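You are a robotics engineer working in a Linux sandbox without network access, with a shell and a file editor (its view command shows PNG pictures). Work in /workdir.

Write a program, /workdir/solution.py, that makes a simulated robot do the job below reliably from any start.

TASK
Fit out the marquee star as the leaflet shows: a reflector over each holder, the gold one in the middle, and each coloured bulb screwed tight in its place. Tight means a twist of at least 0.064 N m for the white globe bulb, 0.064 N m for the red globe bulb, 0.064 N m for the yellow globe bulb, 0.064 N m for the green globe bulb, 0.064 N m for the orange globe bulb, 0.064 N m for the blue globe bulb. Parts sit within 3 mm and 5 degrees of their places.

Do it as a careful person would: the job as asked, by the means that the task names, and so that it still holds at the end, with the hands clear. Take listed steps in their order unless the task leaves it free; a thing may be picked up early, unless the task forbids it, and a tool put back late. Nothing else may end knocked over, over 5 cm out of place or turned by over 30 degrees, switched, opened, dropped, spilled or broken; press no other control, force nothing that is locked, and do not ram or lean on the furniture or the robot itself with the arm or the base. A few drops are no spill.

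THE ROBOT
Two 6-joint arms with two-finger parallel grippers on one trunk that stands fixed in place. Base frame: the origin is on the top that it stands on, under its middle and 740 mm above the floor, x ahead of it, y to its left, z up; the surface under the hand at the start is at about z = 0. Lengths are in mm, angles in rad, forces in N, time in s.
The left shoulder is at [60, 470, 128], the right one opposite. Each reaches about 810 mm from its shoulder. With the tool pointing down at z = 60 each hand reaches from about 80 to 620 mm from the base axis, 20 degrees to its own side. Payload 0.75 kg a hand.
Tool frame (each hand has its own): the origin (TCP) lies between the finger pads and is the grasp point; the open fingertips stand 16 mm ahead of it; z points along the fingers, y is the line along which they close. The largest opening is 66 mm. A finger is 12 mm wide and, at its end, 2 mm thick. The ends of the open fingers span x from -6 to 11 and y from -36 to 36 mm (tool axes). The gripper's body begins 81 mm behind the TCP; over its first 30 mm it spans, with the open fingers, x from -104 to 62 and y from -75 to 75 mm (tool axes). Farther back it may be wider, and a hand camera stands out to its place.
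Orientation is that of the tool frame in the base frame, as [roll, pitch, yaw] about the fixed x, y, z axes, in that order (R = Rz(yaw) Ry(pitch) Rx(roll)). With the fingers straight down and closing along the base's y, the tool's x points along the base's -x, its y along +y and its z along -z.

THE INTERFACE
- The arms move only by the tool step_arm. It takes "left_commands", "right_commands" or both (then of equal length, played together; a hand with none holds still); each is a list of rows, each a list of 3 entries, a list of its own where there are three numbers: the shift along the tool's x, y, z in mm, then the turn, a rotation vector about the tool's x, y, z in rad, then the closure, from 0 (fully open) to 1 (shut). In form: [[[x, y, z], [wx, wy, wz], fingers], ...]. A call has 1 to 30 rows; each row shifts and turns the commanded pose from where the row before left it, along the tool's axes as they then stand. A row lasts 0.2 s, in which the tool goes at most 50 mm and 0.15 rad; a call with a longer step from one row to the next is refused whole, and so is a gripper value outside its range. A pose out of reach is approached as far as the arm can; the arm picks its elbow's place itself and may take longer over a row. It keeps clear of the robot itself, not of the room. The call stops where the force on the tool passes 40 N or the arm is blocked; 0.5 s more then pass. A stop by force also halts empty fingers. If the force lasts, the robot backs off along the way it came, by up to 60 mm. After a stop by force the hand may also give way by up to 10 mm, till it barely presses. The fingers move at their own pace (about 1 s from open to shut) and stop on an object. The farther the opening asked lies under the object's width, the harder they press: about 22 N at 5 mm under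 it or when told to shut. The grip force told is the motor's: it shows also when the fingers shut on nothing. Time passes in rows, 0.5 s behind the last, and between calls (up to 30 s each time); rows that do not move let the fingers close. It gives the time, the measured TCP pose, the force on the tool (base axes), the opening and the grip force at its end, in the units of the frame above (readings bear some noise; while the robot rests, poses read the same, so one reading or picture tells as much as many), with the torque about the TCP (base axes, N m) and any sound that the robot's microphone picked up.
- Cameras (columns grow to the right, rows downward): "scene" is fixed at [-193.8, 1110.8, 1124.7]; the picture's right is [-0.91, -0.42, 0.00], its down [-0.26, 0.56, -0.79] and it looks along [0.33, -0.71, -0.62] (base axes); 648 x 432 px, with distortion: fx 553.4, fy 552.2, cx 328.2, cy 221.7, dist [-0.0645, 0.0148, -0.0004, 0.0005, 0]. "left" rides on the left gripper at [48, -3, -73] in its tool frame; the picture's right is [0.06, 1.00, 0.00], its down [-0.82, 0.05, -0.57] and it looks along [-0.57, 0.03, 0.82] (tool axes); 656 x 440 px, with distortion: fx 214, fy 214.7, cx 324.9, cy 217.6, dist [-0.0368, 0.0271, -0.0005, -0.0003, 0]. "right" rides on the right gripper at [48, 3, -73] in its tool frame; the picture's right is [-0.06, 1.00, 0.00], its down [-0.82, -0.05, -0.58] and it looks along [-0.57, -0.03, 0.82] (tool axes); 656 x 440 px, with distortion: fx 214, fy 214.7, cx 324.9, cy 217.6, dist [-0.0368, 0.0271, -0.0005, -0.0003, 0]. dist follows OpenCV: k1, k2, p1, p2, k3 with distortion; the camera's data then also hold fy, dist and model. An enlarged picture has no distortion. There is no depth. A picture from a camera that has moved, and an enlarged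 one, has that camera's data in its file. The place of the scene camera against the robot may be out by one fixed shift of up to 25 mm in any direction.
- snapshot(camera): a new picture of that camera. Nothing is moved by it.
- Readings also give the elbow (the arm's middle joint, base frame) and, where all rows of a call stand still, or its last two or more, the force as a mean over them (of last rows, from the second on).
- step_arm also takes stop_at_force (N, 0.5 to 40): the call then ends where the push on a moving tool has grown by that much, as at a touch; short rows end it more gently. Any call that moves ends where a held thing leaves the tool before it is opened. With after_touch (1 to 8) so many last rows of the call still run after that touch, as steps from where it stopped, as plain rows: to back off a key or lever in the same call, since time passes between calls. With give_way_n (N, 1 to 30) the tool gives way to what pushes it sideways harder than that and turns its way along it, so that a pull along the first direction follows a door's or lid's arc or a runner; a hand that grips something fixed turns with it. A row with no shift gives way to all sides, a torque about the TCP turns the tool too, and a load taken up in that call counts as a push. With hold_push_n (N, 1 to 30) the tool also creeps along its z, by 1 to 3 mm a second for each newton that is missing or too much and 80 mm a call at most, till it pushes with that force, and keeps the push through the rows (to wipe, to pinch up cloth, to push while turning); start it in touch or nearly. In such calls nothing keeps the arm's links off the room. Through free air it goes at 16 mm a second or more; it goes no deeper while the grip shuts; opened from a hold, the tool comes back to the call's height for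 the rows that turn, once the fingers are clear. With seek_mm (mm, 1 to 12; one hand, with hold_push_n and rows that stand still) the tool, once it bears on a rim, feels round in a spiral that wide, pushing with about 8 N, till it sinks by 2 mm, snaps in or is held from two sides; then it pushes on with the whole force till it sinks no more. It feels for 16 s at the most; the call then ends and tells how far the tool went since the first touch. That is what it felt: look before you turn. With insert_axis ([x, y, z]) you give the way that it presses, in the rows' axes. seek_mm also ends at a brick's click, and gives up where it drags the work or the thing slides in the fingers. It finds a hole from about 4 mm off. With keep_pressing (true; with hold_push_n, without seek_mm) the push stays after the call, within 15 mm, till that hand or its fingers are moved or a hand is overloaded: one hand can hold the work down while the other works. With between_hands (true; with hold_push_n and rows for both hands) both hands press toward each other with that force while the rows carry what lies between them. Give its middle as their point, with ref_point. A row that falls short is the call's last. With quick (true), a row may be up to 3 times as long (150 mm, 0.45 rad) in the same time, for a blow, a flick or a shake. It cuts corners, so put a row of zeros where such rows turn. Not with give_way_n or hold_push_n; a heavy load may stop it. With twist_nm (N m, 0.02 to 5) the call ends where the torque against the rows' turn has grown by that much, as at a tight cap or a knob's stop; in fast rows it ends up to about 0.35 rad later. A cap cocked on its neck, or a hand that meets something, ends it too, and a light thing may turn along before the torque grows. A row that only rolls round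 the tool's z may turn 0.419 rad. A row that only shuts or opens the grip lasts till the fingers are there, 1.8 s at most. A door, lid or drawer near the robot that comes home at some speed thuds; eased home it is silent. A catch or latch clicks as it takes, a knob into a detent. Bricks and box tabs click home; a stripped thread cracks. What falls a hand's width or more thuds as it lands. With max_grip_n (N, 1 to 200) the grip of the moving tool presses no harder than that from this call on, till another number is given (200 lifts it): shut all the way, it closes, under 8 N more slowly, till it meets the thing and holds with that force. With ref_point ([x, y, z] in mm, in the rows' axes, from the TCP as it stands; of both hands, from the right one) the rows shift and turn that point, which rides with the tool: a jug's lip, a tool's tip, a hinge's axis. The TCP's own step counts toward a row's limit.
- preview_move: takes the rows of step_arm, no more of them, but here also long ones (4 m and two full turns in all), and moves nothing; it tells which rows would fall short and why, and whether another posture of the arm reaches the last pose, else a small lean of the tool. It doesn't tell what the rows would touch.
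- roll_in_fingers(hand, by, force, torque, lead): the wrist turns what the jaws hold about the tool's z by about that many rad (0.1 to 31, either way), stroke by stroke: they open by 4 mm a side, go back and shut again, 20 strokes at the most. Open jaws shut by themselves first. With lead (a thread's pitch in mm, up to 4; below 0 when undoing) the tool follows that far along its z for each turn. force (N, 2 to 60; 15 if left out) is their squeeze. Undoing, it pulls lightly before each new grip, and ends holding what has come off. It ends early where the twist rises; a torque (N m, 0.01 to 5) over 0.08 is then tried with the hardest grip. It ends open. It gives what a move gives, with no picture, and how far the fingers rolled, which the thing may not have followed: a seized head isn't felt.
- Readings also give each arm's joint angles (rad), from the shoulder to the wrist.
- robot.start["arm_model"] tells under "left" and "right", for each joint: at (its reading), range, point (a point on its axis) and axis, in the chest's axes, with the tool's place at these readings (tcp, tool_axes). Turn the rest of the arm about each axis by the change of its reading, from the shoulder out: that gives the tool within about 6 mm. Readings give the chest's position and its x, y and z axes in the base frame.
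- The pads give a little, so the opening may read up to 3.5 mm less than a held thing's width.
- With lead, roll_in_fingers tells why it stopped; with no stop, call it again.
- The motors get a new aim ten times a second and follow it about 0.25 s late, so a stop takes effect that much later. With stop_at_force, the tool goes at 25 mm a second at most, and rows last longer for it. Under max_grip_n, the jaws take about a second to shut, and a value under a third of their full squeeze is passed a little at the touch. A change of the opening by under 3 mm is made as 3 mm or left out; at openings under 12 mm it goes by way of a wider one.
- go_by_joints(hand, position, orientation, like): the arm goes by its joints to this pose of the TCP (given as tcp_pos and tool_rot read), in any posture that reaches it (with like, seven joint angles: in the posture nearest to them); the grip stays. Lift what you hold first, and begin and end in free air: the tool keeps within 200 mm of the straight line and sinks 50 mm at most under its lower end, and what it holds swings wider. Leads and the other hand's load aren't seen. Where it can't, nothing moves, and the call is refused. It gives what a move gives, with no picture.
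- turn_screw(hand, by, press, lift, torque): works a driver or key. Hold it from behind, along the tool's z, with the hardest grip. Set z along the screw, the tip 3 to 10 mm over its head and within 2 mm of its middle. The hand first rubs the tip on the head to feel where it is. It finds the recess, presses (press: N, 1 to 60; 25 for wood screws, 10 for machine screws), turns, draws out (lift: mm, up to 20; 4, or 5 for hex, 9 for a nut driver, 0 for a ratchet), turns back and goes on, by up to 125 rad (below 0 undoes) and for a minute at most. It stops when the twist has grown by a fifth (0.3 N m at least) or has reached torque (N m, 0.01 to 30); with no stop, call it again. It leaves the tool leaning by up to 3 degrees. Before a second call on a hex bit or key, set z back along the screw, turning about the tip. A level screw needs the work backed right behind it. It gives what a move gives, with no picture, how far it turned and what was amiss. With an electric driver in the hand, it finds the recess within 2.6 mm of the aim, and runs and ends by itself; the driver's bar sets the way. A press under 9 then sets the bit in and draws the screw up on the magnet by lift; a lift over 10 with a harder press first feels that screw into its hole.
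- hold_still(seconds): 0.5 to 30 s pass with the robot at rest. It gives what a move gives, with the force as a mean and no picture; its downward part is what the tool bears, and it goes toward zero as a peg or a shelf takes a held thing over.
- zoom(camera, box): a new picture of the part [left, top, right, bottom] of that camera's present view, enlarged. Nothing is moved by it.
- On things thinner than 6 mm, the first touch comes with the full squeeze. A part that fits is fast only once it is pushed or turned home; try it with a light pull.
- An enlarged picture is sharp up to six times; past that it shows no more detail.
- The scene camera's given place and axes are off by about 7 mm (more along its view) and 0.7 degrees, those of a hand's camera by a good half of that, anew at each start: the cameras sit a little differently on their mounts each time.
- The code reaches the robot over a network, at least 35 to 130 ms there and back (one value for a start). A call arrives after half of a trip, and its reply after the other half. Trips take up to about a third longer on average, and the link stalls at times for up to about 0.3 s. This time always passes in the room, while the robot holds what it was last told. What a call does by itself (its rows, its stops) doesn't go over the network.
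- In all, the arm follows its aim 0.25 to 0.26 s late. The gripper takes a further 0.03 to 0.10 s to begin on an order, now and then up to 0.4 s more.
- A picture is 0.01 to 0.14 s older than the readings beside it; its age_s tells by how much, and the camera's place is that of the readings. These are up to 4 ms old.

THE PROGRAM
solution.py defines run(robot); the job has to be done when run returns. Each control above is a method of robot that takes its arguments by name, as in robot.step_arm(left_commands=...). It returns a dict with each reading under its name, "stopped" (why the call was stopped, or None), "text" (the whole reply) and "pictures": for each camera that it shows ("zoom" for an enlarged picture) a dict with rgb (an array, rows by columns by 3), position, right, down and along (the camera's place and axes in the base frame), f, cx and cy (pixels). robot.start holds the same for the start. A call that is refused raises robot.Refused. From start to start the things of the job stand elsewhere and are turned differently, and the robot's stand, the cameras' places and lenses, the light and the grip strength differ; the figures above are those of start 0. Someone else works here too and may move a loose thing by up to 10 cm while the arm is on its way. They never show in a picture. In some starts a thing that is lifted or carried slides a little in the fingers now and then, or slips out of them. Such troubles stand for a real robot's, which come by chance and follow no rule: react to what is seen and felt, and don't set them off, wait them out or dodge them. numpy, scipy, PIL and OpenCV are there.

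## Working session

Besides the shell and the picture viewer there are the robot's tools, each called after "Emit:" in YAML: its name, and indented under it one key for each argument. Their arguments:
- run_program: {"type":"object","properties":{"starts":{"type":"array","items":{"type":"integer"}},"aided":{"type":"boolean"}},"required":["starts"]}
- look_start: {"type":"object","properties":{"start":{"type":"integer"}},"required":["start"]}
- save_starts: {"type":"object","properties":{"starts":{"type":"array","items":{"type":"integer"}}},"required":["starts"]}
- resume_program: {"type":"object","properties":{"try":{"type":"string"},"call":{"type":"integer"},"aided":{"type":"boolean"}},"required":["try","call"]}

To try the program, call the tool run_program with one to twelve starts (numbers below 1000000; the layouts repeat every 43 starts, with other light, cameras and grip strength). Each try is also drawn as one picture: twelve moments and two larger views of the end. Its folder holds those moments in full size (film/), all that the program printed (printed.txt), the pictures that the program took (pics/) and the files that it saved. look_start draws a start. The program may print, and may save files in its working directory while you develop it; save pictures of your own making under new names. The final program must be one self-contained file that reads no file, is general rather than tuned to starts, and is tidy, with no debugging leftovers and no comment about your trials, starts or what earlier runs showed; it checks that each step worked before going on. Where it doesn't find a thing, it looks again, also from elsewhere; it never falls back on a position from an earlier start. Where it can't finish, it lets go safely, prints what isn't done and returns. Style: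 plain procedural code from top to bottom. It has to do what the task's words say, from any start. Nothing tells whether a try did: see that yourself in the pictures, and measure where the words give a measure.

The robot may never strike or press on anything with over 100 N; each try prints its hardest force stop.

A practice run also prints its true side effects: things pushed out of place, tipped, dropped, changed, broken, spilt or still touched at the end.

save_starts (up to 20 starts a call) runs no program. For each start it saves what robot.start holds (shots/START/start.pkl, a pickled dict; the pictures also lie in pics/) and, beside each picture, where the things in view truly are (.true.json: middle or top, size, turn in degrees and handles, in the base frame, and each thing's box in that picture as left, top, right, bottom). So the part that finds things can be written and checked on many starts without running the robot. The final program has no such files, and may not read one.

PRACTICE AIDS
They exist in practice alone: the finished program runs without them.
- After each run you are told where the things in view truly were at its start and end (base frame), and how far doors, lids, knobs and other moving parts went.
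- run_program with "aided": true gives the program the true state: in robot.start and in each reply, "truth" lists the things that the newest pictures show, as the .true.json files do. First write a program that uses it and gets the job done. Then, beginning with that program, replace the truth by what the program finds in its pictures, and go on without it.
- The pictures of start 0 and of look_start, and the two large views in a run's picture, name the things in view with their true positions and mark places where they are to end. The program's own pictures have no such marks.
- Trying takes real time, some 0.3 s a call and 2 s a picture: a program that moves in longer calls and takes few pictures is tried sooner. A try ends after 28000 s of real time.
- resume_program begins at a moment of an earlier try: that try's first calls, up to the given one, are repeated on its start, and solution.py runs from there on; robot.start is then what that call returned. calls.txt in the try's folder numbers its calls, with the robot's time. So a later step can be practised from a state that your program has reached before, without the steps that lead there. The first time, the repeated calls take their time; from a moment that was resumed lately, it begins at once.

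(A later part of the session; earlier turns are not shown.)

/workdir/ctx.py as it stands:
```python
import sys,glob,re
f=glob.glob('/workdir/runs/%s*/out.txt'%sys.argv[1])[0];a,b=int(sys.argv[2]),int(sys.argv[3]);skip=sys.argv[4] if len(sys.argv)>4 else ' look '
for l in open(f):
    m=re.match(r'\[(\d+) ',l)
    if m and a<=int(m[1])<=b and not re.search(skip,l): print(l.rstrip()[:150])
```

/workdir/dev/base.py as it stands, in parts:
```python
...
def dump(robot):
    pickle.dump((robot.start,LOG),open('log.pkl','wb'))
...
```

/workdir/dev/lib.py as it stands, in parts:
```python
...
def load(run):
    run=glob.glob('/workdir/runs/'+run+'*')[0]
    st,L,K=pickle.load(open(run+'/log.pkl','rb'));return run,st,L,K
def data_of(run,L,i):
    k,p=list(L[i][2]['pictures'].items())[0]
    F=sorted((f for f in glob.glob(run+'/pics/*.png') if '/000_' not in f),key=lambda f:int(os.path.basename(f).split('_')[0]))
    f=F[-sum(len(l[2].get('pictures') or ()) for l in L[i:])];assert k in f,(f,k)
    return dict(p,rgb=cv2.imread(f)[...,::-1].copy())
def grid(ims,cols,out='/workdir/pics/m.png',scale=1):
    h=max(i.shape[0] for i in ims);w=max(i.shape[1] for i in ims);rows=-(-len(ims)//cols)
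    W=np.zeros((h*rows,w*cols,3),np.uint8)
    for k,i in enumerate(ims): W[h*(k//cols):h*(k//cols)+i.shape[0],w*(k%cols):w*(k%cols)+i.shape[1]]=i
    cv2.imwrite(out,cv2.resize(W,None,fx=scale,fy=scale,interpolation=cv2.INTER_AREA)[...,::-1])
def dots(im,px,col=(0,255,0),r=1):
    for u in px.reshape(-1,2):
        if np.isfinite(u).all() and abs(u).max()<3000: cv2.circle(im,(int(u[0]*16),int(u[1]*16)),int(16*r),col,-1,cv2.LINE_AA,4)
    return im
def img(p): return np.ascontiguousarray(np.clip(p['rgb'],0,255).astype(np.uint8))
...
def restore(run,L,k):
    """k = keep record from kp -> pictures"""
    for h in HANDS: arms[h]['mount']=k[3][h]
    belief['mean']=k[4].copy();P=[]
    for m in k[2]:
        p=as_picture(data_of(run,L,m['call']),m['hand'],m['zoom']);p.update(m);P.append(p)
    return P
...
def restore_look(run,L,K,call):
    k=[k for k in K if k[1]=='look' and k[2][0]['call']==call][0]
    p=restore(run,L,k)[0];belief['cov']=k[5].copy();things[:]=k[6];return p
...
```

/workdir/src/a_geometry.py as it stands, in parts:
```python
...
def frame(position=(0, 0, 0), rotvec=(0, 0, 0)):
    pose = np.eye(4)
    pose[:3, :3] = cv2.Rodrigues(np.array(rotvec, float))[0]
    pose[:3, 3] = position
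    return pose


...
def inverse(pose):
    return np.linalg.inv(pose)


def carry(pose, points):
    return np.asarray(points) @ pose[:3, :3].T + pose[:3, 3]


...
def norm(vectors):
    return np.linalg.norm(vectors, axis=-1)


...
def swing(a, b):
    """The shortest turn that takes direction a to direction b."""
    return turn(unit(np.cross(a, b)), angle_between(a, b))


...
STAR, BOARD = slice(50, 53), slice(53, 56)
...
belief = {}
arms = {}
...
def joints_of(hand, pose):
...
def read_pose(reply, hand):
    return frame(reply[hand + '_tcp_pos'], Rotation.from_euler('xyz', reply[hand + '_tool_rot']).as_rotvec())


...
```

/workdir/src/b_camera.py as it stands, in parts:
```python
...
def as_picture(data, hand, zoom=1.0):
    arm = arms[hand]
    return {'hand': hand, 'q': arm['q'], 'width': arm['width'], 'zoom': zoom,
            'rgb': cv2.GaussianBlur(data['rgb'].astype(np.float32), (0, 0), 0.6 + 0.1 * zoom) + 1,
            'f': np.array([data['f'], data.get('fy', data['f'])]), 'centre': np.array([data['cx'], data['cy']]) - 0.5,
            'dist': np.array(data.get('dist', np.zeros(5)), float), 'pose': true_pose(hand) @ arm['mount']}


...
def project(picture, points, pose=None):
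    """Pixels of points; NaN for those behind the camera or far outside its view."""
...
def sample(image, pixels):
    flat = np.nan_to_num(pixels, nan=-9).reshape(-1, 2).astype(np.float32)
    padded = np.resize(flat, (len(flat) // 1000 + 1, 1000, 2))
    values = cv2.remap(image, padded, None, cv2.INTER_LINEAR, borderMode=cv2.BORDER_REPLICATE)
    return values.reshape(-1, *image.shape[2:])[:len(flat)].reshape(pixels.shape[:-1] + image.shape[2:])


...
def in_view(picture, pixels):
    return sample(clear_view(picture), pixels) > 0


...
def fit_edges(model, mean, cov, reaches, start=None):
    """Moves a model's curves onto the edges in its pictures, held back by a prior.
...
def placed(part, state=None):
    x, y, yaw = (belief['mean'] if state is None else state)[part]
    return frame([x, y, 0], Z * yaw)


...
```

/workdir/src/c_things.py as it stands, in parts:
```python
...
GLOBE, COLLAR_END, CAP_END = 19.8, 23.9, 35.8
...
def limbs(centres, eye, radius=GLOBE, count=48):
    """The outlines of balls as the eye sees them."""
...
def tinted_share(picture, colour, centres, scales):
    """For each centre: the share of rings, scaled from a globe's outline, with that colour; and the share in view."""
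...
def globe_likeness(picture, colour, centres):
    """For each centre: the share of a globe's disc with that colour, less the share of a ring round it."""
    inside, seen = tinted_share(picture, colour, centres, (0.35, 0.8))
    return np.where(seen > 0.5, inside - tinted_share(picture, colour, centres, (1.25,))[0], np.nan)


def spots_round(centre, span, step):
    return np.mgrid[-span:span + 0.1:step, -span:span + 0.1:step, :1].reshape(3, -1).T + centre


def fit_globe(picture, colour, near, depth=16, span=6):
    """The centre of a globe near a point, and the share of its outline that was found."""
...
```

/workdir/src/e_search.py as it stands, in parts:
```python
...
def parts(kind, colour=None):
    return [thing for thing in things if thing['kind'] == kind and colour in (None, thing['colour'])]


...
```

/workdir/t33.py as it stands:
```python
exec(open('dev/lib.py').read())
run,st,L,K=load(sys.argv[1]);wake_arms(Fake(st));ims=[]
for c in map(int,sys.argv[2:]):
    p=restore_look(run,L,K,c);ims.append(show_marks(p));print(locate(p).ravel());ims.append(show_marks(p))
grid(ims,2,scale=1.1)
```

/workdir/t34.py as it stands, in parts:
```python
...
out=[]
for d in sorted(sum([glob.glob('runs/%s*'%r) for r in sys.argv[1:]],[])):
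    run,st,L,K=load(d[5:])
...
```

```bash
cd /workdir; cat > cl.py <<'EOF'
exec(open('dev/lib.py').read())
# cl.py RUN a b : raw calls
run,st,L,K=load(sys.argv[1])
for i in range(int(sys.argv[2]),int(sys.argv[3])+1):
    n,kw,r,aim=L[i]
    h='left' if 'left_commands' in kw else 'right' if 'right_commands' in kw else None
    if h is None: print(i,n);continue
    rows=kw[h+'_commands'];q=joints_of(h,read_pose(r,h))
    print(i,h[0],len(rows),np.sum([x[0] for x in rows],0),np.sum([x[1] for x in rows],0),'pos',np.array(r[h+'_tcp_pos']),'q',q,'F',np.array(r[h+'_ft_force']),'Tz',r[h+'_torque'][2],'w',r[h+'_grip_width'],(r['stopped'] or '')[30:230] if len(sys.argv)>4 else (r['stopped'] or '')[30:70])
EOF
python3 cl.py 022_start17 660 672 1; python3 - <<'EOF'
import glob,re
for f in sorted(glob.glob('/workdir/runs/022*/out.txt')):
    tot=0;hs=[]
    for l in open(f):
        if 'set in' in l: tot=0;hs=[]
        m=re.search(r'stroke (\S+)',l)
        if m: tot+=float(m[1])
        m=re.search(r'globe on \d+ \[(.*)\]',l)
        if m: hs.append(m[1].split()[2][:4])
        if '] twist' in l: print(f[14:25],'%.1f'%tot,l.split()[3],' '.join(hs),'w',l.split(' w ')[1].split()[0])
EOF
```

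```text
660 l 1 [0 0 0] [0 0 0] pos [210.2 328.3 225.5] q [-0.78 -0.41  1.93  0.03  1.48 -0.26] F [ 0.9 -1.4  0.5] Tz -0.02 w 51.9 
661 l 21 [  35.42 -221.08  146.68] [ 0.01  0.07 -2.21] pos [315.9   8.8 122. ] q [-1.06  0.72  0.98 -0.01  1.3  -2.74] F [-4.9  6.7 -1.9] Tz -0.03 w 51.9 
662 snapshot
663 zoom
664 l 4 [-1.11 19.84 34.01] [-0.06 -0.14 -0.  ] pos [316.3   7.5 118.6] q [-1.07  0.79  0.86  0.01  1.43 -2.77] F [ 2.8 12.9 18.6] Tz -0.09 w 50.8 
665 snapshot
666 zoom
667 l 4 [ 0.05 17.22 25.17] [-0.02 -0.05  0.05] pos [316.6   7.  118.8] q [-1.07  0.79  0.86  0.01  1.43 -2.76] F [-0.2  1.3  1.3] Tz -0.01 w 51.9 the force on the tool passed its limit at 44 N (the readings are from after the stop); the commanded pose is now the measured one
668 l 4 [ 0.88 31.84 43.62] [-0.05 -0.08  0.04] pos [315.4   7.  118.7] q [-1.07  0.79  0.86  0.02  1.43 -2.77] F [16.1 -2.  35.3] Tz -0.15 w 50.0 
669 l 4 [ 0.08 22.23 31.07] [-0.04 -0.06  0.03] pos [316.1   6.9 119.1] q [-1.07  0.79  0.86  0.02  1.43 -2.77] F [ 0.5 -2.   1.8] Tz 0.03 w 51.9 the force on the tool passed its limit at 42 N (the readings are from after the stop); the commanded pose is now the measured one
670 l 4 [ 0.47 31.88 44.15] [-0.06 -0.08  0.04] pos [315.9   6.9 119.1] q [-1.08  0.79  0.87  0.02  1.42 -2.77] F [ 0.8 -1.2  1.5] Tz 0.03 w 51.7 the force on the tool passed its limit at 40 N (the readings are from after the stop); the commanded pose is now the measured one
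671 l 1 [0 0 0] [0 0 0] pos [314.2   6.1 118.9] q [-1.08  0.79  0.87  0.02  1.42 -2.77] F [-1.  -0.4  0.4] Tz 0.03 w 0.0 
672 l 1 [0 0 0] [0 0 0] pos [319.8   8.2 119.6] q [-1.07  0.79  0.87  0.03  1.41 -2.77] F [ 4.4 -3.4  2.4] Tz 0.0 w 51.9 
022_start0/ 19.0 0.23 34.0 32.9 30.9 29.0 26.2 w 33.6
022_start0/ 19.0 0.27 32.6 32.6 30.5 29.0 26.7 w 38.1
022_start14 19.1 0.17 35.0 33.4 31.0 29.1 27.4 w 38.4
022_start14 19.2 0.24 32.3 32.4 30.6 28.8 27.0 w 36.5
022_start14 18.9 0.23 32.1 31.1 29.1 27.6 24.9 w 38.1
022_start17 18.9 0.24 33.9 33.2 31.0 29.1 27.2 w 38.1
022_start17 19.1 0.32 33.2 32.4 30.4 28.3 26.4 w 37.7
022_start17 18.9 0.23 32.9 32.7 30.7 28.6 26.6 w 36.0
022_start17 19.0 0.31 32.4 32.6 32.9 32.9 30.8 27.8 27.0 w 38.2
022_start17 19.0 0.27 34.1 32.4 30.7 28.7 26.5 w 38.2
022_start23 19.0 0.23 33.8 32.9 30.8 27.6 26.8 w 38.1
022_start23 19.0 0.28 33.8 32.7 30.2 28.2 27.7 w 38.2
022_start23 18.9 0.29 33.0 32.7 30.0 28.4 26.6 w 38.2
022_start23 19.0 0.37 32.8 32.5 30.5 28.4 26.5 w 38.2
022_start23 18.9 0.22 33.3 32.6 31.0 28.7 26.9 w 37.6
022_start4/ 19.0 0.24 33.5 32.9 30.5 28.6 26.7 w 38.0
022_start4/ 19.0 0.20 34.3 33.0 30.2 28.8 26.4 w 37.4
022_start4/ 19.0 0.28 33.3 32.1 30.5 28.0 26.4 w 36.0
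022_start4/ 19.2 0.06 33.4 32.4 30.4 28.7 26.9 w 21.2
022_start5/ 18.9 0.15 33.7 33.0 31.0 28.9 26.9 w 36.8
022_start5/ 19.1 0.16 33.7 33.0 31.0 28.9 26.9 25.4 w 38.4
022_start5/ 19.1 0.14 33.3 33.1 30.0 28.9 26.4 w 36.7
022_start5/ 19.3 0.08 33.3 33.1 30.0 28.9 26.4 25.5 w 37.1
022_start5/ 19.4 0.14 33.3 33.1 30.0 28.9 26.4 25.5 24.8 w 38.1
022_start5/ 19.5 0.21 33.3 33.1 30.0 28.9 26.4 25.5 24.8 26.2 w 38.2
022_start5/ 19.1 0.27 33.3 32.5 28.8 28.6 26.7 w 38.0
022_start5/ 18.9 0.20 33.0 32.5 30.4 28.5 26.5 w 36.8
022_start5/ 19.0 0.19 32.9 33.0 29.7 28.7 27.0 w 36.7
```

```bash
cd /workdir; python3 cl.py 022_start17 673 686; python3 ctx.py 022_start17 659 684 'refit'; python3 t33.py 022_start17 662 676; grep -n "left\b" runs/022_start17/out.txt | tail -32 | head -20 | cut -c1-140
```

```text
673 l 1 [  1.89  -3.23 -22.32] [ 0.01  0.03 -0.  ] pos [317.    8.1 127.3] q [-1.07  0.79  0.84  0.02  1.45 -2.77] F [ 0.   0.3 -4. ] Tz 0.02 w 52.0 
674 l 1 [0 0 0] [0 0 0] pos [316.8   7.9 128.2] q [-1.07  0.79  0.84  0.02  1.45 -2.77] F [-0.8  1.1 -3.9] Tz 0.01 w 52.0 
675 l 1 [ 1.5  30.33  2.44] [-0.01  0.08  0.01] pos [289.6   1.6 125.7] q [-1.11  0.7   1.   -0.    1.31 -2.79] F [ 4.  -9.5  1.6] Tz 0.0 w 52.0 
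676 snapshot
677 zoom
678 l 4 [-3.97  2.2  53.2 ] [-0.06 -0.17 -0.  ] pos [288.4   0.1  89.8] q [-1.12  0.83  0.89 -0.    1.42 -2.8 ] F [-3.9 10.1 -1.6] Tz -0.03 w 52.0 
679 snapshot
680 zoom
681 l 1 [-0.25  0.08  3.4 ] [-0.   -0.01 -0.  ] pos [287.9  -0.3  88.4] q [-1.12  0.83  0.89 -0.    1.42 -2.8 ] F [-1.5  3.6  0.5] Tz 0.01 w 52.0 
682 l 1 [-1.01 -0.65 -0.  ] [ 0.   -0.01  0.  ] pos [287.9   0.1  87.4] q [-1.12  0.84  0.89 -0.    1.43 -2.8 ] F [-1.3  2.   1. ] Tz 0.03 w 52.0 
683 l 1 [-0.75 -0.59 -0.  ] [ 0. -0.  0.] pos [289.    1.1  87.2] q [-1.12  0.84  0.89  0.    1.43 -2.8 ] F [-1.4  4.3  0. ] Tz -0.02 w 52.0 
684 l 1 [0 0 0] [0 0 0] pos [288.4   2.2  86.6] q [-1.12  0.84  0.88  0.    1.44 -2.8 ] F [-4.   7.9  0.8] Tz 0.0 w 38.2 
685 l 1 [-0.16  0.07  2.5 ] [-0. -0.  0.] pos [288.4   2.2  86.6] q [-1.12  0.84  0.88  0.    1.44 -2.8 ] F [ 1.2 -1.  10.9] Tz 0.0 w 38.2 
686 l 13 [0 0 0] [0.  0.  4.9] pos [287.3   1.   84.5] q [-1.12  0.85  0.88  0.    1.44  2.08] F [-3.8  7.9  0.2] Tz 0.02 w 38.2 
[663 782] look left 662 [23 33  0  0 45 63  0  0  0  0 48 65]
[664 782] globe on 663 [-0.19  0.72 32.41]
[666 784] look left 665 [22 29  0  0 40 63  0  0  0  0 47 61]
[667 784] globe on 666 [ 0.22 -0.1  32.6 ]
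[668 784] STOPPED step_arm stopped in row 4 (left hand): the force on the tool passed its limit at 44 N (the readings are from after the stop); the co
[670 787] STOPPED step_arm stopped in row 2 (left hand): the force on the tool passed its limit at 42 N (the readings are from after the stop); the co
[671 788] STOPPED step_arm stopped in row 4 (left hand): the force on the tool passed its limit at 40 N (the readings are from after the stop); the co
[671 790] settled tcp [320.19   4.55 117.59] miss [-27.18  -5.9  -33.29] F [ 0.8 -1.2  1.5] T [0.11 0.18 0.03] w 51.7 0.1
[672 794] TROUBLE fit_bulb the fingers did not close on the bulb
[674 796] CHECKPOINT 674 after call 674
[674 796] === fit_bulb 3
[677 797] look left 676 [32 36  0  0 41 62  0  0  0  0 50 68]
[678 797] globe on 677 [ 0.61 -0.26 32.94]
[680 799] look left 679 [15 25  0  0 31 51  0  0  0  0 35 48]
[681 799] globe on 680 [ 0.17 -0.31 32.95]
[684 802] settled tcp [293.67  -1.29  85.44] miss [-0.44 -0.06 -0.79] F [-1.4  4.3  0. ] T [-0.15 -0.01 -0.02] w 52.0 0.1
[23 33  0  0 45 63  0  0  0  0 48 65]
[32 36  0  0 41 62  0  0  0  0 50 68]
573:[668 784] STOPPED step_arm stopped in row 4 (left hand): the force on the tool passed its limit at 44 N (the readings are from after the
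574:[670 787] STOPPED step_arm stopped in row 2 (left hand): the force on the tool passed its limit at 42 N (the readings are from after the
575:[671 788] STOPPED step_arm stopped in row 4 (left hand): the force on the tool passed its limit at 40 N (the readings are from after the
580:[677 797] look left 676 [32 36  0  0 41 62  0  0  0  0 50 68]
582:[680 799] look left 679 [15 25  0  0 31 51  0  0  0  0 35 48]
586:[690 813] look left 689 [17 22  0  0 30 52  0  0  0  0 30 40]
590:[697 823] look left 696 [19 22  0  0 24 51  0  0  0  0 32 40]
594:[704 834] look left 703 [16 20  0  0 22 52  0  0  0  0 30 41]
597:[707 836] STOPPED step_arm stopped in row 13 (left hand): the torque grew by the amount asked; the commanded pose is now the measured on
600:[710 843] look left 709 [22 27  6 13  0  1  0  0  0  0 33 69]
660:[794 949] look left 793 [ 20  42   0   0  48 152  16  75   2 102  27  56]
661:[796 951] look left 795 [ 39  74   0   8  46 164  12  73   1  92  52 104]
662:[798 953] look left 797 [ 10  22   2  13  60 141  22  60   0  85  24  47]
675:[820 982] look left 819 [ 18  45   0   0  52 154  21  75   0 102  29  58]
676:[822 984] look left 821 [ 41  70   0   8  41 161  13  73   0  92  48 105]
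677:[824 986] look left 823 [ 11  22   1  13  57 141  23  60   0  85  24  45]
690:[846 1014] look left 845 [ 15  41   0   0  54 154  15  73   0  98  26  60]
691:[848 1016] look left 847 [ 46  72   0   8  45 162  13  73   1  91  54 107]
692:[850 1018] look left 849 [  9  22   2  13  62 140  19  59   1  85  20  46]
705:[872 1047] look left 871 [ 10  40   0   1  48 154  20  73   0  98  29  60]
```

View /workdir/pics/m.png

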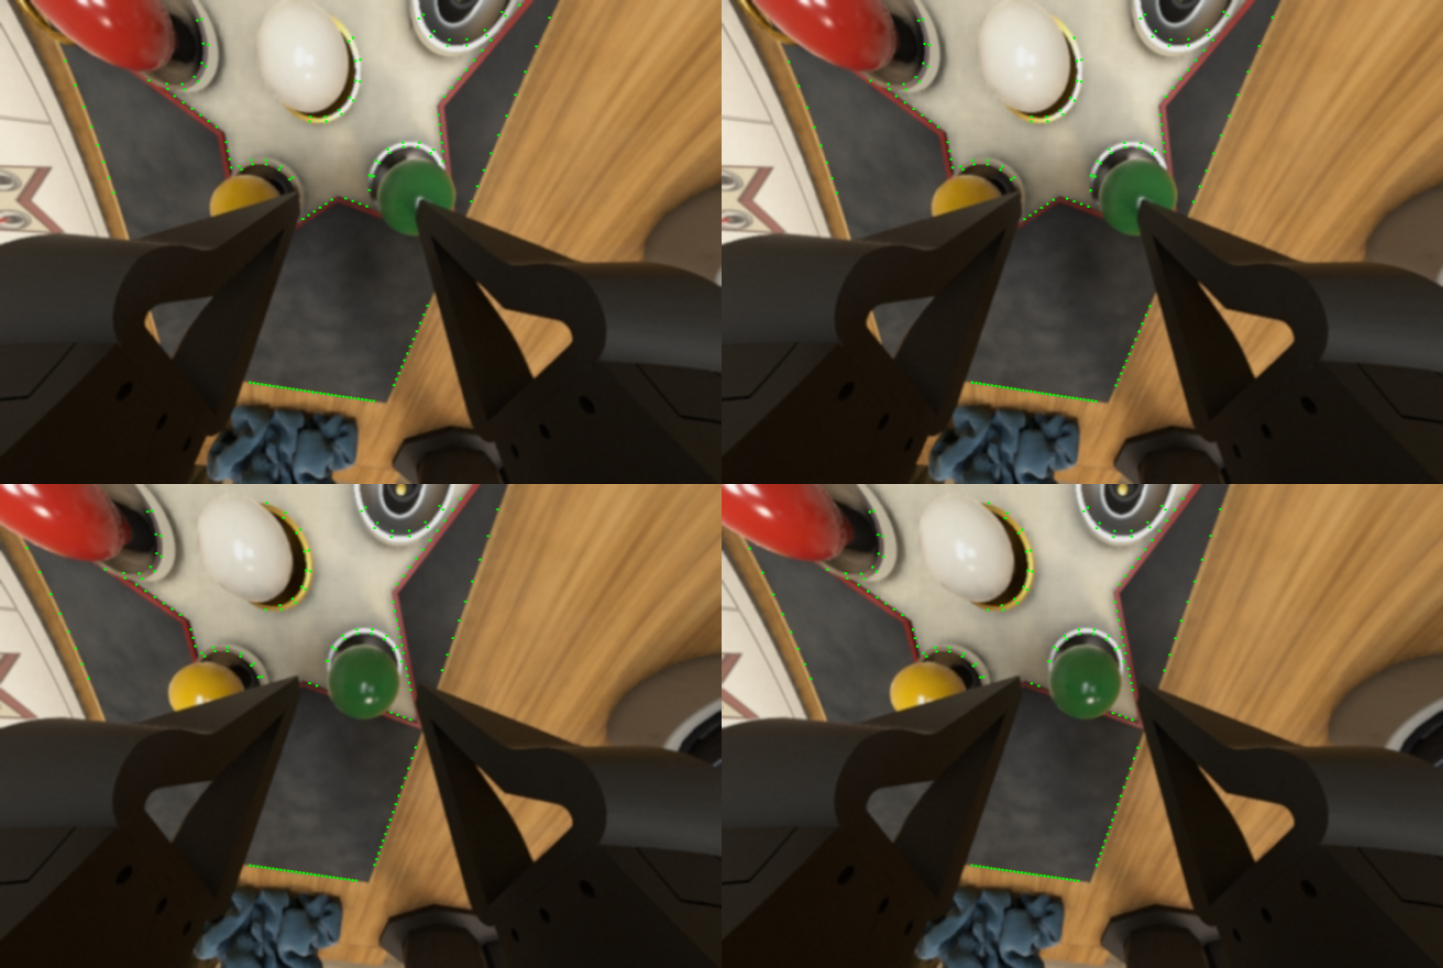

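```bash
cd /workdir; cat > t38.py <<'EOF'
exec(open('dev/lib.py').read())
ims=[];n=0
for d in sorted(glob.glob('runs/%s*'%sys.argv[1])):
    run,st,L,K=load(d[5:]);seen=[]
    for k in K:
        if k[1]=='globe' and k[7] is None:
            if any(c==k[5] and norm(p-k[6])<15 for c,p in seen): continue
            seen.append((k[5],k[6]));P=restore(run,L,k)
            centres = spots_round(np.array([k[6][0], k[6][1], np.clip(k[6][2], 27, 42)]), 32, 2)
            lk=np.nan_to_num(globe_likeness(P[0],k[5],centres));rough=centres[lk>lk.max()-.04].mean(0);c,sh=fit_globe(P[1],k[5],rough)
            print(d[5:],P[1]['call'],k[5],k[6],'lk %.2f'%lk.max(),rough,c,'%.2f'%sh)
            im=img(P[1]);dots(im,project(P[1],limbs(c[None],P[1]['pose'][:3,3])),r=2);cv2.putText(im,'%s:%d %s'%(d.split('start')[1],P[1]['call'],k[5]),(5,30),0,1.1,(0,255,0),2);ims.append(im)
grid(ims,4,scale=.55)
EOF
python3 t38.py 022
```

```text
022_start0 788 orange [291.06 -91.27  68.  ] lk 0.78 [295.81 -88.02  42.  ] [290.58 -92.51  62.62] 0.50
022_start14 382 red [431.73 -42.58  68.  ] lk 0.87 [443.73 -42.58  42.  ] [438.9  -47.05  59.04] 0.46
022_start14 599 blue [ 354.71 -460.93   18.93] lk 0.62 [ 352.71 -452.93   27.  ] [ 357.41 -452.18   17.8 ] 0.23
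022_start14 842 yellow [383.81  13.46  68.  ] lk 0.67 [391.15   3.46  42.  ] [384.84   9.5   57.72] 0.31
022_start14 944 blue [360.78 -90.24  62.21] lk 0.84 [375.78 -75.24  42.  ] [368.87 -83.39  52.91] 0.42
022_start17 789 blue [ 427.01 -438.02   21.44] lk 0.64 [ 419.01 -431.02   27.  ] [ 419.39 -431.85   26.96] 0.15
022_start23 904 orange [  45.79 -141.01   36.38] lk 0.91 [  53.79 -133.01   36.38] [  54.01 -130.71   32.52] 0.29
022_start23 1244 orange [  73.23 -141.47   54.  ] lk 0.73 [  50.56 -148.8    42.  ] [  48.04 -143.24   31.93] 0.35
022_start4 524 yellow [407.56  -0.45  68.  ] lk 0.75 [424.23  20.88  42.  ] [419.5   13.29  53.91] 0.27
022_start5 576 orange [271.54 -84.43  63.45] lk 0.58 [242.54 -76.43  42.  ] [241.5  -71.41  31.17] 0.31
```

View /workdir/pics/m.png

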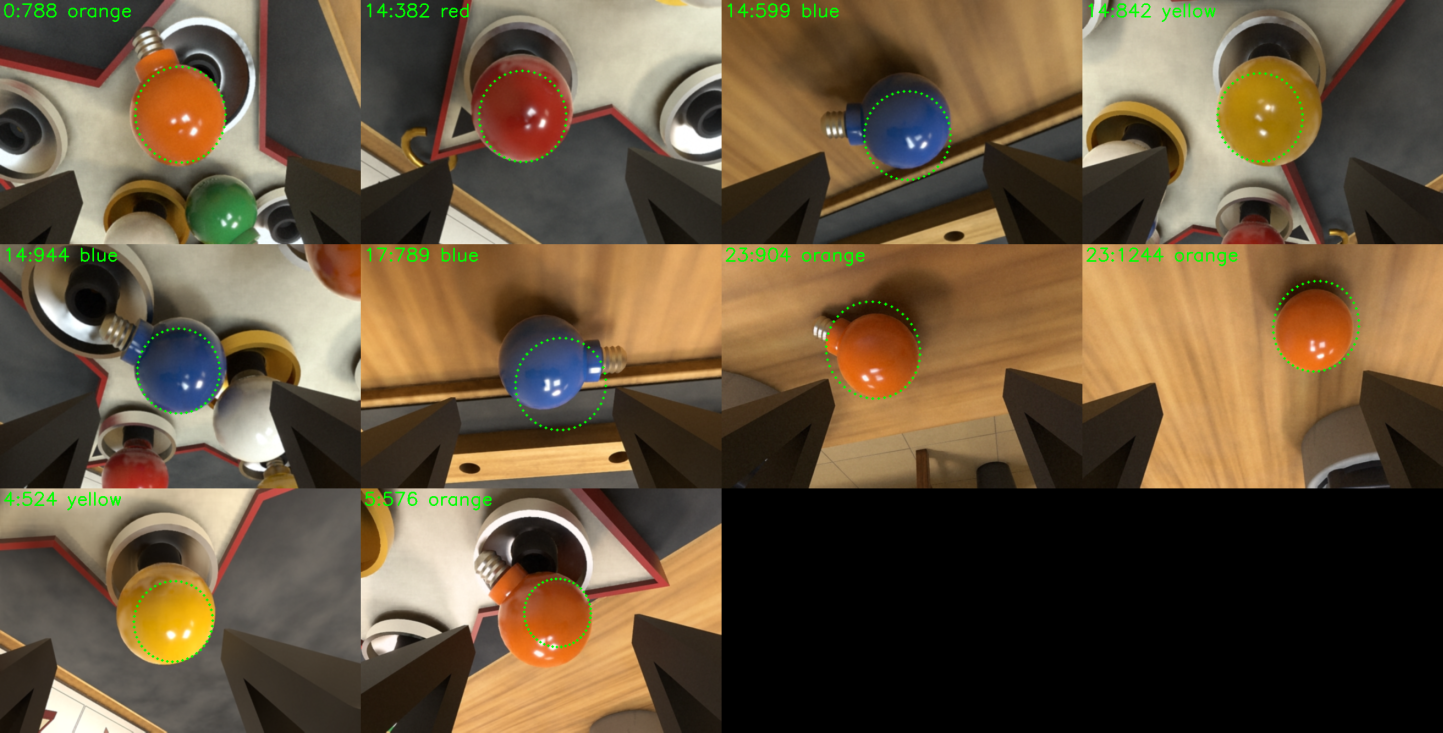

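```bash
cd /workdir; cat > t39.py <<'EOF'
exec(open('dev/lib.py').read())
import re
# dataset of globe pictures
out=[]
for d in sorted(sum([glob.glob('runs/%s*'%r) for r in sys.argv[1:]],[])):
    run,st,L,K=load(d[5:])
    items=[(k[2][-1]['call'],k[1],k) for k in K if k[1] in('held','on','globe','hover')]
    for l in open(d+'/out.txt'):
        if 'TROUBLE' in l and 'does not show in the fingers' in l: items.append((int(re.match(r'\[(\d+)',l)[1])-1,'held',None))
    for c,tag,k in sorted(items,key=lambda x:x[0]):
        if tag in('held','hover') and k is not None and k[5]!='bulb': continue
        p=restore_look(run,L,K,c-1);hand=p['hand']
        arms[hand]['q']=p['q'];arms[hand]['width']=p['width']
        tool=p['pose']@inverse(arms[hand]['mount']);dd=data_of(run,L,c)
        if k is not None:
            pose=k[2][-1]['pose'];belief['mean']=k[4].copy()
        else: pose=p['pose']
        tool2=pose@inverse(arms[hand]['mount'])
        if tag=='held':
            t=min(things,key=lambda t:norm(t['pose'][:3,3]-tool[:3,3]))
            if t['kind']!='bulb': continue
            near=carry(tool2,t['grip'][:3,3]);colour=t['colour'];res=None if k is None else k[7][:3,3]
        elif tag=='on':
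            colour=k[5];t=parts('bulb',colour)[0];near=carry(placed(STAR),t['seat'][:3,3]);res=k[6]
        elif tag=='globe': colour,near,res=k[5:8]
        else:
            colour=k[6];near=parts('bulb',colour)[0]['pose'][:3,3];res=None if k[7] is None else k[7][:3,3]
        out.append(dict(name='%s:%d'%(d.split('start')[1],c),tag=tag,data=dd,zoom=dd['f']/p['f'][0],hand=hand,width=p['width'],pose=pose,near=near,colour=colour,res=res,mount=arms[hand]['mount'].copy(),tool=tool2,star=placed(STAR)))
import collections
print(collections.Counter((o['tag'],o['res'] is None) for o in out))
pickle.dump(out,open('globes.pkl','wb'))
EOF
time python3 t39.py 022; rm held.pkl; df -h /workdir | tail -1; free -g | head -2
```

```text
Counter({('held', False): 241, ('globe', False): 187, ('on', False): 156, ('hover', False): 63, ('globe', True): 48, ('held', True): 12, ('on', True): 4, ('hover', True): 1})
/dev/vda        252G  4.8G   77G   6% /
               total        used        free      shared  buff/cache   available
Mem:               3           0           2           0           1           3
real	0m24.914s
user	0m20.804s
sys	0m3.299s
```

```bash
cd /workdir; cat > t40.py <<'EOF'
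exec(open('dev/lib.py').read())
import time
NUDGES = np.mgrid[-1:2, -1:2, -1:2].reshape(3, -1).T * [1, 1, 4.0]
def globe_score(picture, colour, centres, gap):
    eye = picture['pose'][:3, 3]
    inner, outer = (project(picture, limbs(centres, eye, GLOBE + side, 41)[:, 1:]) for side in (-gap, gap))
    seen = in_view(picture, inner) & in_view(picture, outer)
    inside, outside = sample(picture['rgb'], inner), sample(picture['rgb'], outer)
    step = norm(inside - outside) / (norm(inside) + norm(outside) + 60)
    edge = (np.tanh(step * KK) * seen).sum(1) / (seen.sum(1) + 6)
    tint = tinted_share(picture, colour, centres, (0.4, 0.85))[0] - tinted_share(picture, colour, centres, (1.15,))[0]
    return edge + WT * tint
def fit_globe2(picture, colour, near, span, depth):
    eye = picture['pose'][:3, 3]
    along_sight = frame(near) @ swing(Z, eye - near)
    spots = np.vstack([spots_round(Z * z, span, 2.5) for z in np.arange(-depth, depth + 1, 10)])
    for gap in (2.0, 1.0, 0.5, 0.3, 0.3):
        best = spots[np.argsort(-globe_score(picture, colour, carry(along_sight, spots), gap))[:int(30 * gap)]]
        spots = np.unique((best[:, None] + NUDGES * max(gap / 2, 0.2)).reshape(-1, 3).round(2), axis=0)
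    x, _, counts = fit_edges(lambda x: [(picture, any_edge, project(picture, limbs(carry(along_sight, x[None]), eye)))],
                             best[0], np.diag([1, 1, 4]) ** 2, (1.5, 1.2, 1))
    return carry(along_sight, x), counts[0, 0] / max(counts[0, 1], 24)
def pic(o):
    arms[o['hand']].update(mount=o['mount'],width=o['width']);belief['mean']=np.zeros(56)
    p=as_picture(o['data'],o['hand'],o['zoom']);p['pose']=o['pose'];return p
KK,WT=12,.5
if __name__=='__main__':
    O=pickle.load(open('globes.pkl','rb'));R=[];t=time.time()
    for i,o in enumerate(O):
        p=pic(o);sp=(30,40) if o['tag']=='globe' else (12.5,20)
        c,sh=fit_globe2(p,o['colour'],o['near'],*sp);R.append((c,sh,tinted_share(p,o['colour'],c[None],(.35,.8))[0][0]))
    print(time.time()-t);pickle.dump(R,open('globes_res.pkl','wb'))
EOF
cat > t41.py <<'EOF'
__name__='x';exec(open('t40.py').read())
O=pickle.load(open('globes.pkl','rb'));R=pickle.load(open('globes_res.pkl','rb'));ims=[]
for tag in ('held','on','hover','globe'):
    I=[i for i,o in enumerate(O) if o['tag']==tag]
    d=np.array([norm(R[i][0]-O[i]['res']) if O[i]['res'] is not None else np.nan for i in I])
    print(tag,len(I),'diff pct',np.nanpercentile(d,[50,80,95,100]),'share pct',np.percentile([R[i][1] for i in I],[0,2,10,50]),'tint',np.percentile([R[i][2] for i in I],[0,2,10,50]))
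    seen=[]
    for i,dd in zip(I,d):
        o=O[i];c,sh,ti=R[i]
        if (dd>2.5 or sh<.5) and not any(n==o['name'].split(':')[0] and norm(p-c)<3 for n,p in seen):
            seen.append((o['name'].split(':')[0],c))
            print('  ',o['name'],o['colour'],'d %.1f sh %.2f tint %.2f'%(dd,sh,ti),c,o['res'])
            p=pic(o);im=img(p);eye=p['pose'][:3,3]
            if o['res'] is not None: dots(im,project(p,limbs(o['res'][None],eye)),(255,0,255),2)
            dots(im,project(p,limbs(c[None],eye)),r=2);cv2.putText(im,o['name'],(5,30),0,1.1,(0,255,0),2);ims.append(im)
if ims: grid(ims[:24],4,scale=.55)
EOF
python3 t40.py && python3 t41.py
```

```text
83.4821457862854
held 253 diff pct [ 0.16  1.29  4.09 27.28] share pct [0.17 0.21 0.5  0.82] tint [0.27 0.35 0.47 0.71]
   0:309 white d 20.7 sh 0.21 tint 0.78 [325.64 -47.99 123.43] [343.56 -45.87 113.24]
   0:312 white d 15.3 sh 0.21 tint 0.96 [343.98 -43.93 110.24] [345.3  -46.55  95.25]
   0:383 green d 2.6 sh 0.44 tint 0.84 [279.65  -3.21  93.98] [277.95  -1.47  94.97]
   0:474 red d 2.1 sh 0.42 tint 0.59 [427.69 -46.96  90.63] [427.63 -48.9   91.36]
   0:520 red d 3.7 sh 0.36 tint 0.60 [ 440.28 -107.75   54.87] [ 441.42 -108.34   51.35]
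   0:572 red d nan sh 0.38 tint 0.58 [427.45 -57.21  99.78] None
   0:589 yellow d nan sh 0.34 tint 1.00 [ 489.37 -409.16   60.25] None
   14:234 white d 27.3 sh 0.17 tint 0.92 [329.5  -42.23 125.  ] [351.03 -50.66 110.53]
   14:237 white d 16.6 sh 0.21 tint 0.79 [337.64 -43.64 103.36] [349.95 -50.73  94.73]
   14:241 white d 21.6 sh 0.17 tint 0.85 [334.73 -41.58 104.04] [350.83 -50.11  92.35]
   14:303 red d 2.1 sh 0.42 tint 0.64 [427.89 -52.7  110.22] [426.83 -51.37 111.5 ]
   14:398 orange d 3.7 sh 0.53 tint 0.65 [275.53 -93.99 109.84] [278.38 -96.27 110.63]
   14:636 blue d nan sh 0.29 tint 0.27 [ 356.94 -465.37   49.64] None
   14:706 blue d 4.0 sh 0.53 tint 0.49 [ 370.4  -125.98  107.03] [ 370.63 -129.94  107.6 ]
   14:709 blue d 4.0 sh 0.60 tint 0.55 [ 374.14 -127.84   93.28] [ 374.46 -131.79   93.89]
   14:713 blue d 4.1 sh 0.57 tint 0.55 [ 373.81 -124.77   94.45] [ 374.14 -128.82   95.01]
   17:403 white d 12.0 sh 0.38 tint 0.57 [358.6  -62.05  85.7 ] [358.84 -50.11  86.41]
   23:570 red d 2.7 sh 0.50 tint 0.53 [434.98 -52.9   92.07] [432.92 -51.8   93.35]
   23:583 red d 3.8 sh 0.47 tint 0.75 [428.05 -50.03  93.45] [431.69 -51.1   93.03]
   23:599 red d 2.5 sh 0.42 tint 0.73 [431.24 -49.07  92.23] [433.59 -49.91  92.15]
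   23:1027 blue d 3.1 sh 0.56 tint 0.63 [ 381.36 -130.82   91.59] [ 378.61 -131.83   92.71]
   23:1034 blue d 1.8 sh 0.48 tint 0.47 [ 379.74 -125.35   94.13] [ 378.2  -125.54   95.  ]
   4:219 white d 9.4 sh 0.42 tint 0.50 [352.83 -51.93  95.65] [354.63 -42.76  94.36]
   4:230 white d 5.3 sh 0.57 tint 0.57 [353.59 -46.64  87.19] [354.06 -42.45  83.93]
   5:345 white d 21.6 sh 0.21 tint 0.50 [348.64 -59.51 100.03] [353.2  -42.96  86.98]
   5:438 green d 2.2 sh 0.49 tint 0.77 [284.35   1.45  90.32] [282.53   0.63  91.34]
   5:450 green d 1.0 sh 0.49 tint 0.82 [287.57   3.84  94.37] [286.74   3.44  94.65]
   5:716 yellow d 3.1 sh 0.75 tint 0.83 [ 512.52 -288.37   57.62] [ 511.73 -286.31   55.41]
   5:864 blue d 3.3 sh 0.27 tint 0.64 [ 377.49 -120.74   91.72] [ 374.44 -121.39   92.75]
on 160 diff pct [ 0.02  1.58 21.24 26.89] share pct [0.   0.22 0.31 0.83] tint [0.   0.53 0.65 0.82]
   0:331 white d 21.8 sh 0.34 tint 0.91 [352.09 -45.19 105.48] [346.04 -47.31  84.61]
   0:339 white d 19.3 sh 0.27 tint 0.94 [351.82 -45.04 100.96] [346.11 -47.13  82.67]
   0:353 white d 19.7 sh 0.31 tint 0.94 [352.18 -45.23  96.46] [345.87 -47.11  77.9 ]
   14:254 white d 26.9 sh 0.31 tint 0.89 [358.71 -46.87 110.56] [350.61 -49.86  85.1 ]
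   14:264 white d 20.3 sh 0.38 tint 0.86 [356.36 -46.36 101.98] [350.52 -49.63  82.79]
   14:342 red d 3.6 sh 0.54 tint 0.65 [430.38 -51.87  77.2 ] [431.36 -50.98  80.55]
   17:415 white d 17.8 sh 0.33 tint 0.76 [363.76 -47.4  101.87] [358.45 -49.17  84.95]
   17:438 white d 21.6 sh 0.29 tint 0.76 [365.63 -46.62  99.19] [358.6  -49.25  78.96]
   23:524 white d 20.3 sh 0.33 tint 0.88 [358.36 -49.22 103.87] [352.14 -50.57  84.6 ]
   23:539 white d 21.1 sh 0.34 tint 0.88 [358.16 -48.62  99.42] [351.85 -50.58  79.34]
   23:551 white d 17.6 sh 0.25 tint 0.94 [352.04 -45.    93.66] [351.72 -49.74  76.7 ]
   23:637 red d 2.9 sh 0.46 tint 0.66 [434.38 -50.13  76.73] [434.92 -49.3   79.44]
   23:736 green d 2.8 sh 0.48 tint 0.93 [287.66  -0.56  82.5 ] [288.31  -2.47  84.47]
   4:239 white d 18.9 sh 0.28 tint 0.88 [361.41 -40.31 102.36] [354.83 -41.32  84.63]
   4:263 white d 22.1 sh 0.28 tint 0.88 [361.55 -38.76  99.4 ] [354.94 -41.35  78.46]
   4:378 red d 2.7 sh 0.62 tint 0.76 [435.57 -41.27  81.25] [436.25 -40.79  83.84]
   4:501 yellow d nan sh 0.00 tint 0.00 [384.27  15.74  97.11] None
   4:598 green d 2.6 sh 0.56 tint 0.93 [286.08   8.48  69.87] [286.44   6.7   71.72]
   4:620 green d nan sh 0.17 tint 0.00 [297.7    7.01 100.92] None
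   5:386 white d 18.7 sh 0.32 tint 0.88 [357.33 -41.45  94.94] [352.53 -44.62  77.1 ]
   5:394 white d 17.1 sh 0.19 tint 0.82 [357.9  -45.48  93.34] [352.71 -44.98  77.1 ]
hover 64 diff pct [0.04 0.1  0.74 1.9 ] share pct [0.52 0.7  0.81 0.94] tint [0.28 0.43 0.71 0.94]
globe 235 diff pct [ 0.02  0.5   3.06 24.04] share pct [0.44 0.73 0.78 0.9 ] tint [0.33 0.37 0.6  0.88]
   0:810 orange d 12.1 sh 0.88 tint 0.82 [289.91 -95.45  71.96] [290.63 -93.02  60.16]
   0:971 yellow d 6.3 sh 0.44 tint 0.82 [331.79  -3.38  52.3 ] [335.8   -0.3   56.11]
   14:589 green d 3.0 sh 0.81 tint 0.80 [ 536.26 -219.49   30.56] [ 537.85 -218.18   28.35]
   14:622 blue d 2.9 sh 0.88 tint 0.71 [ 353.39 -460.56   18.99] [ 354.13 -460.16   16.19]
   14:669 red d 24.0 sh 0.90 tint 0.74 [429.19 -55.74  78.35] [437.74 -45.72  58.24]
   14:693 blue d 2.7 sh 0.96 tint 0.65 [ 358.24 -492.83   19.95] [ 360.06 -491.77   18.28]
   14:766 blue d 17.3 sh 0.85 tint 0.60 [359.6  -91.15  64.71] [367.19 -80.32  53.59]
   23:651 green d 4.8 sh 0.79 tint 0.88 [ 454.5  -187.02   30.76] [ 455.22 -185.78   26.21]
   23:901 orange d 21.4 sh 0.96 tint 0.94 [  43.04 -126.78   20.75] [  45.77 -141.08   36.41]
   4:527 green d 2.6 sh 0.71 tint 1.00 [ 523.81 -255.47   31.99] [ 525.19 -254.71   29.9 ]
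   5:573 orange d 9.4 sh 0.98 tint 0.88 [271.76 -87.57  72.07] [271.61 -84.12  63.29]
```

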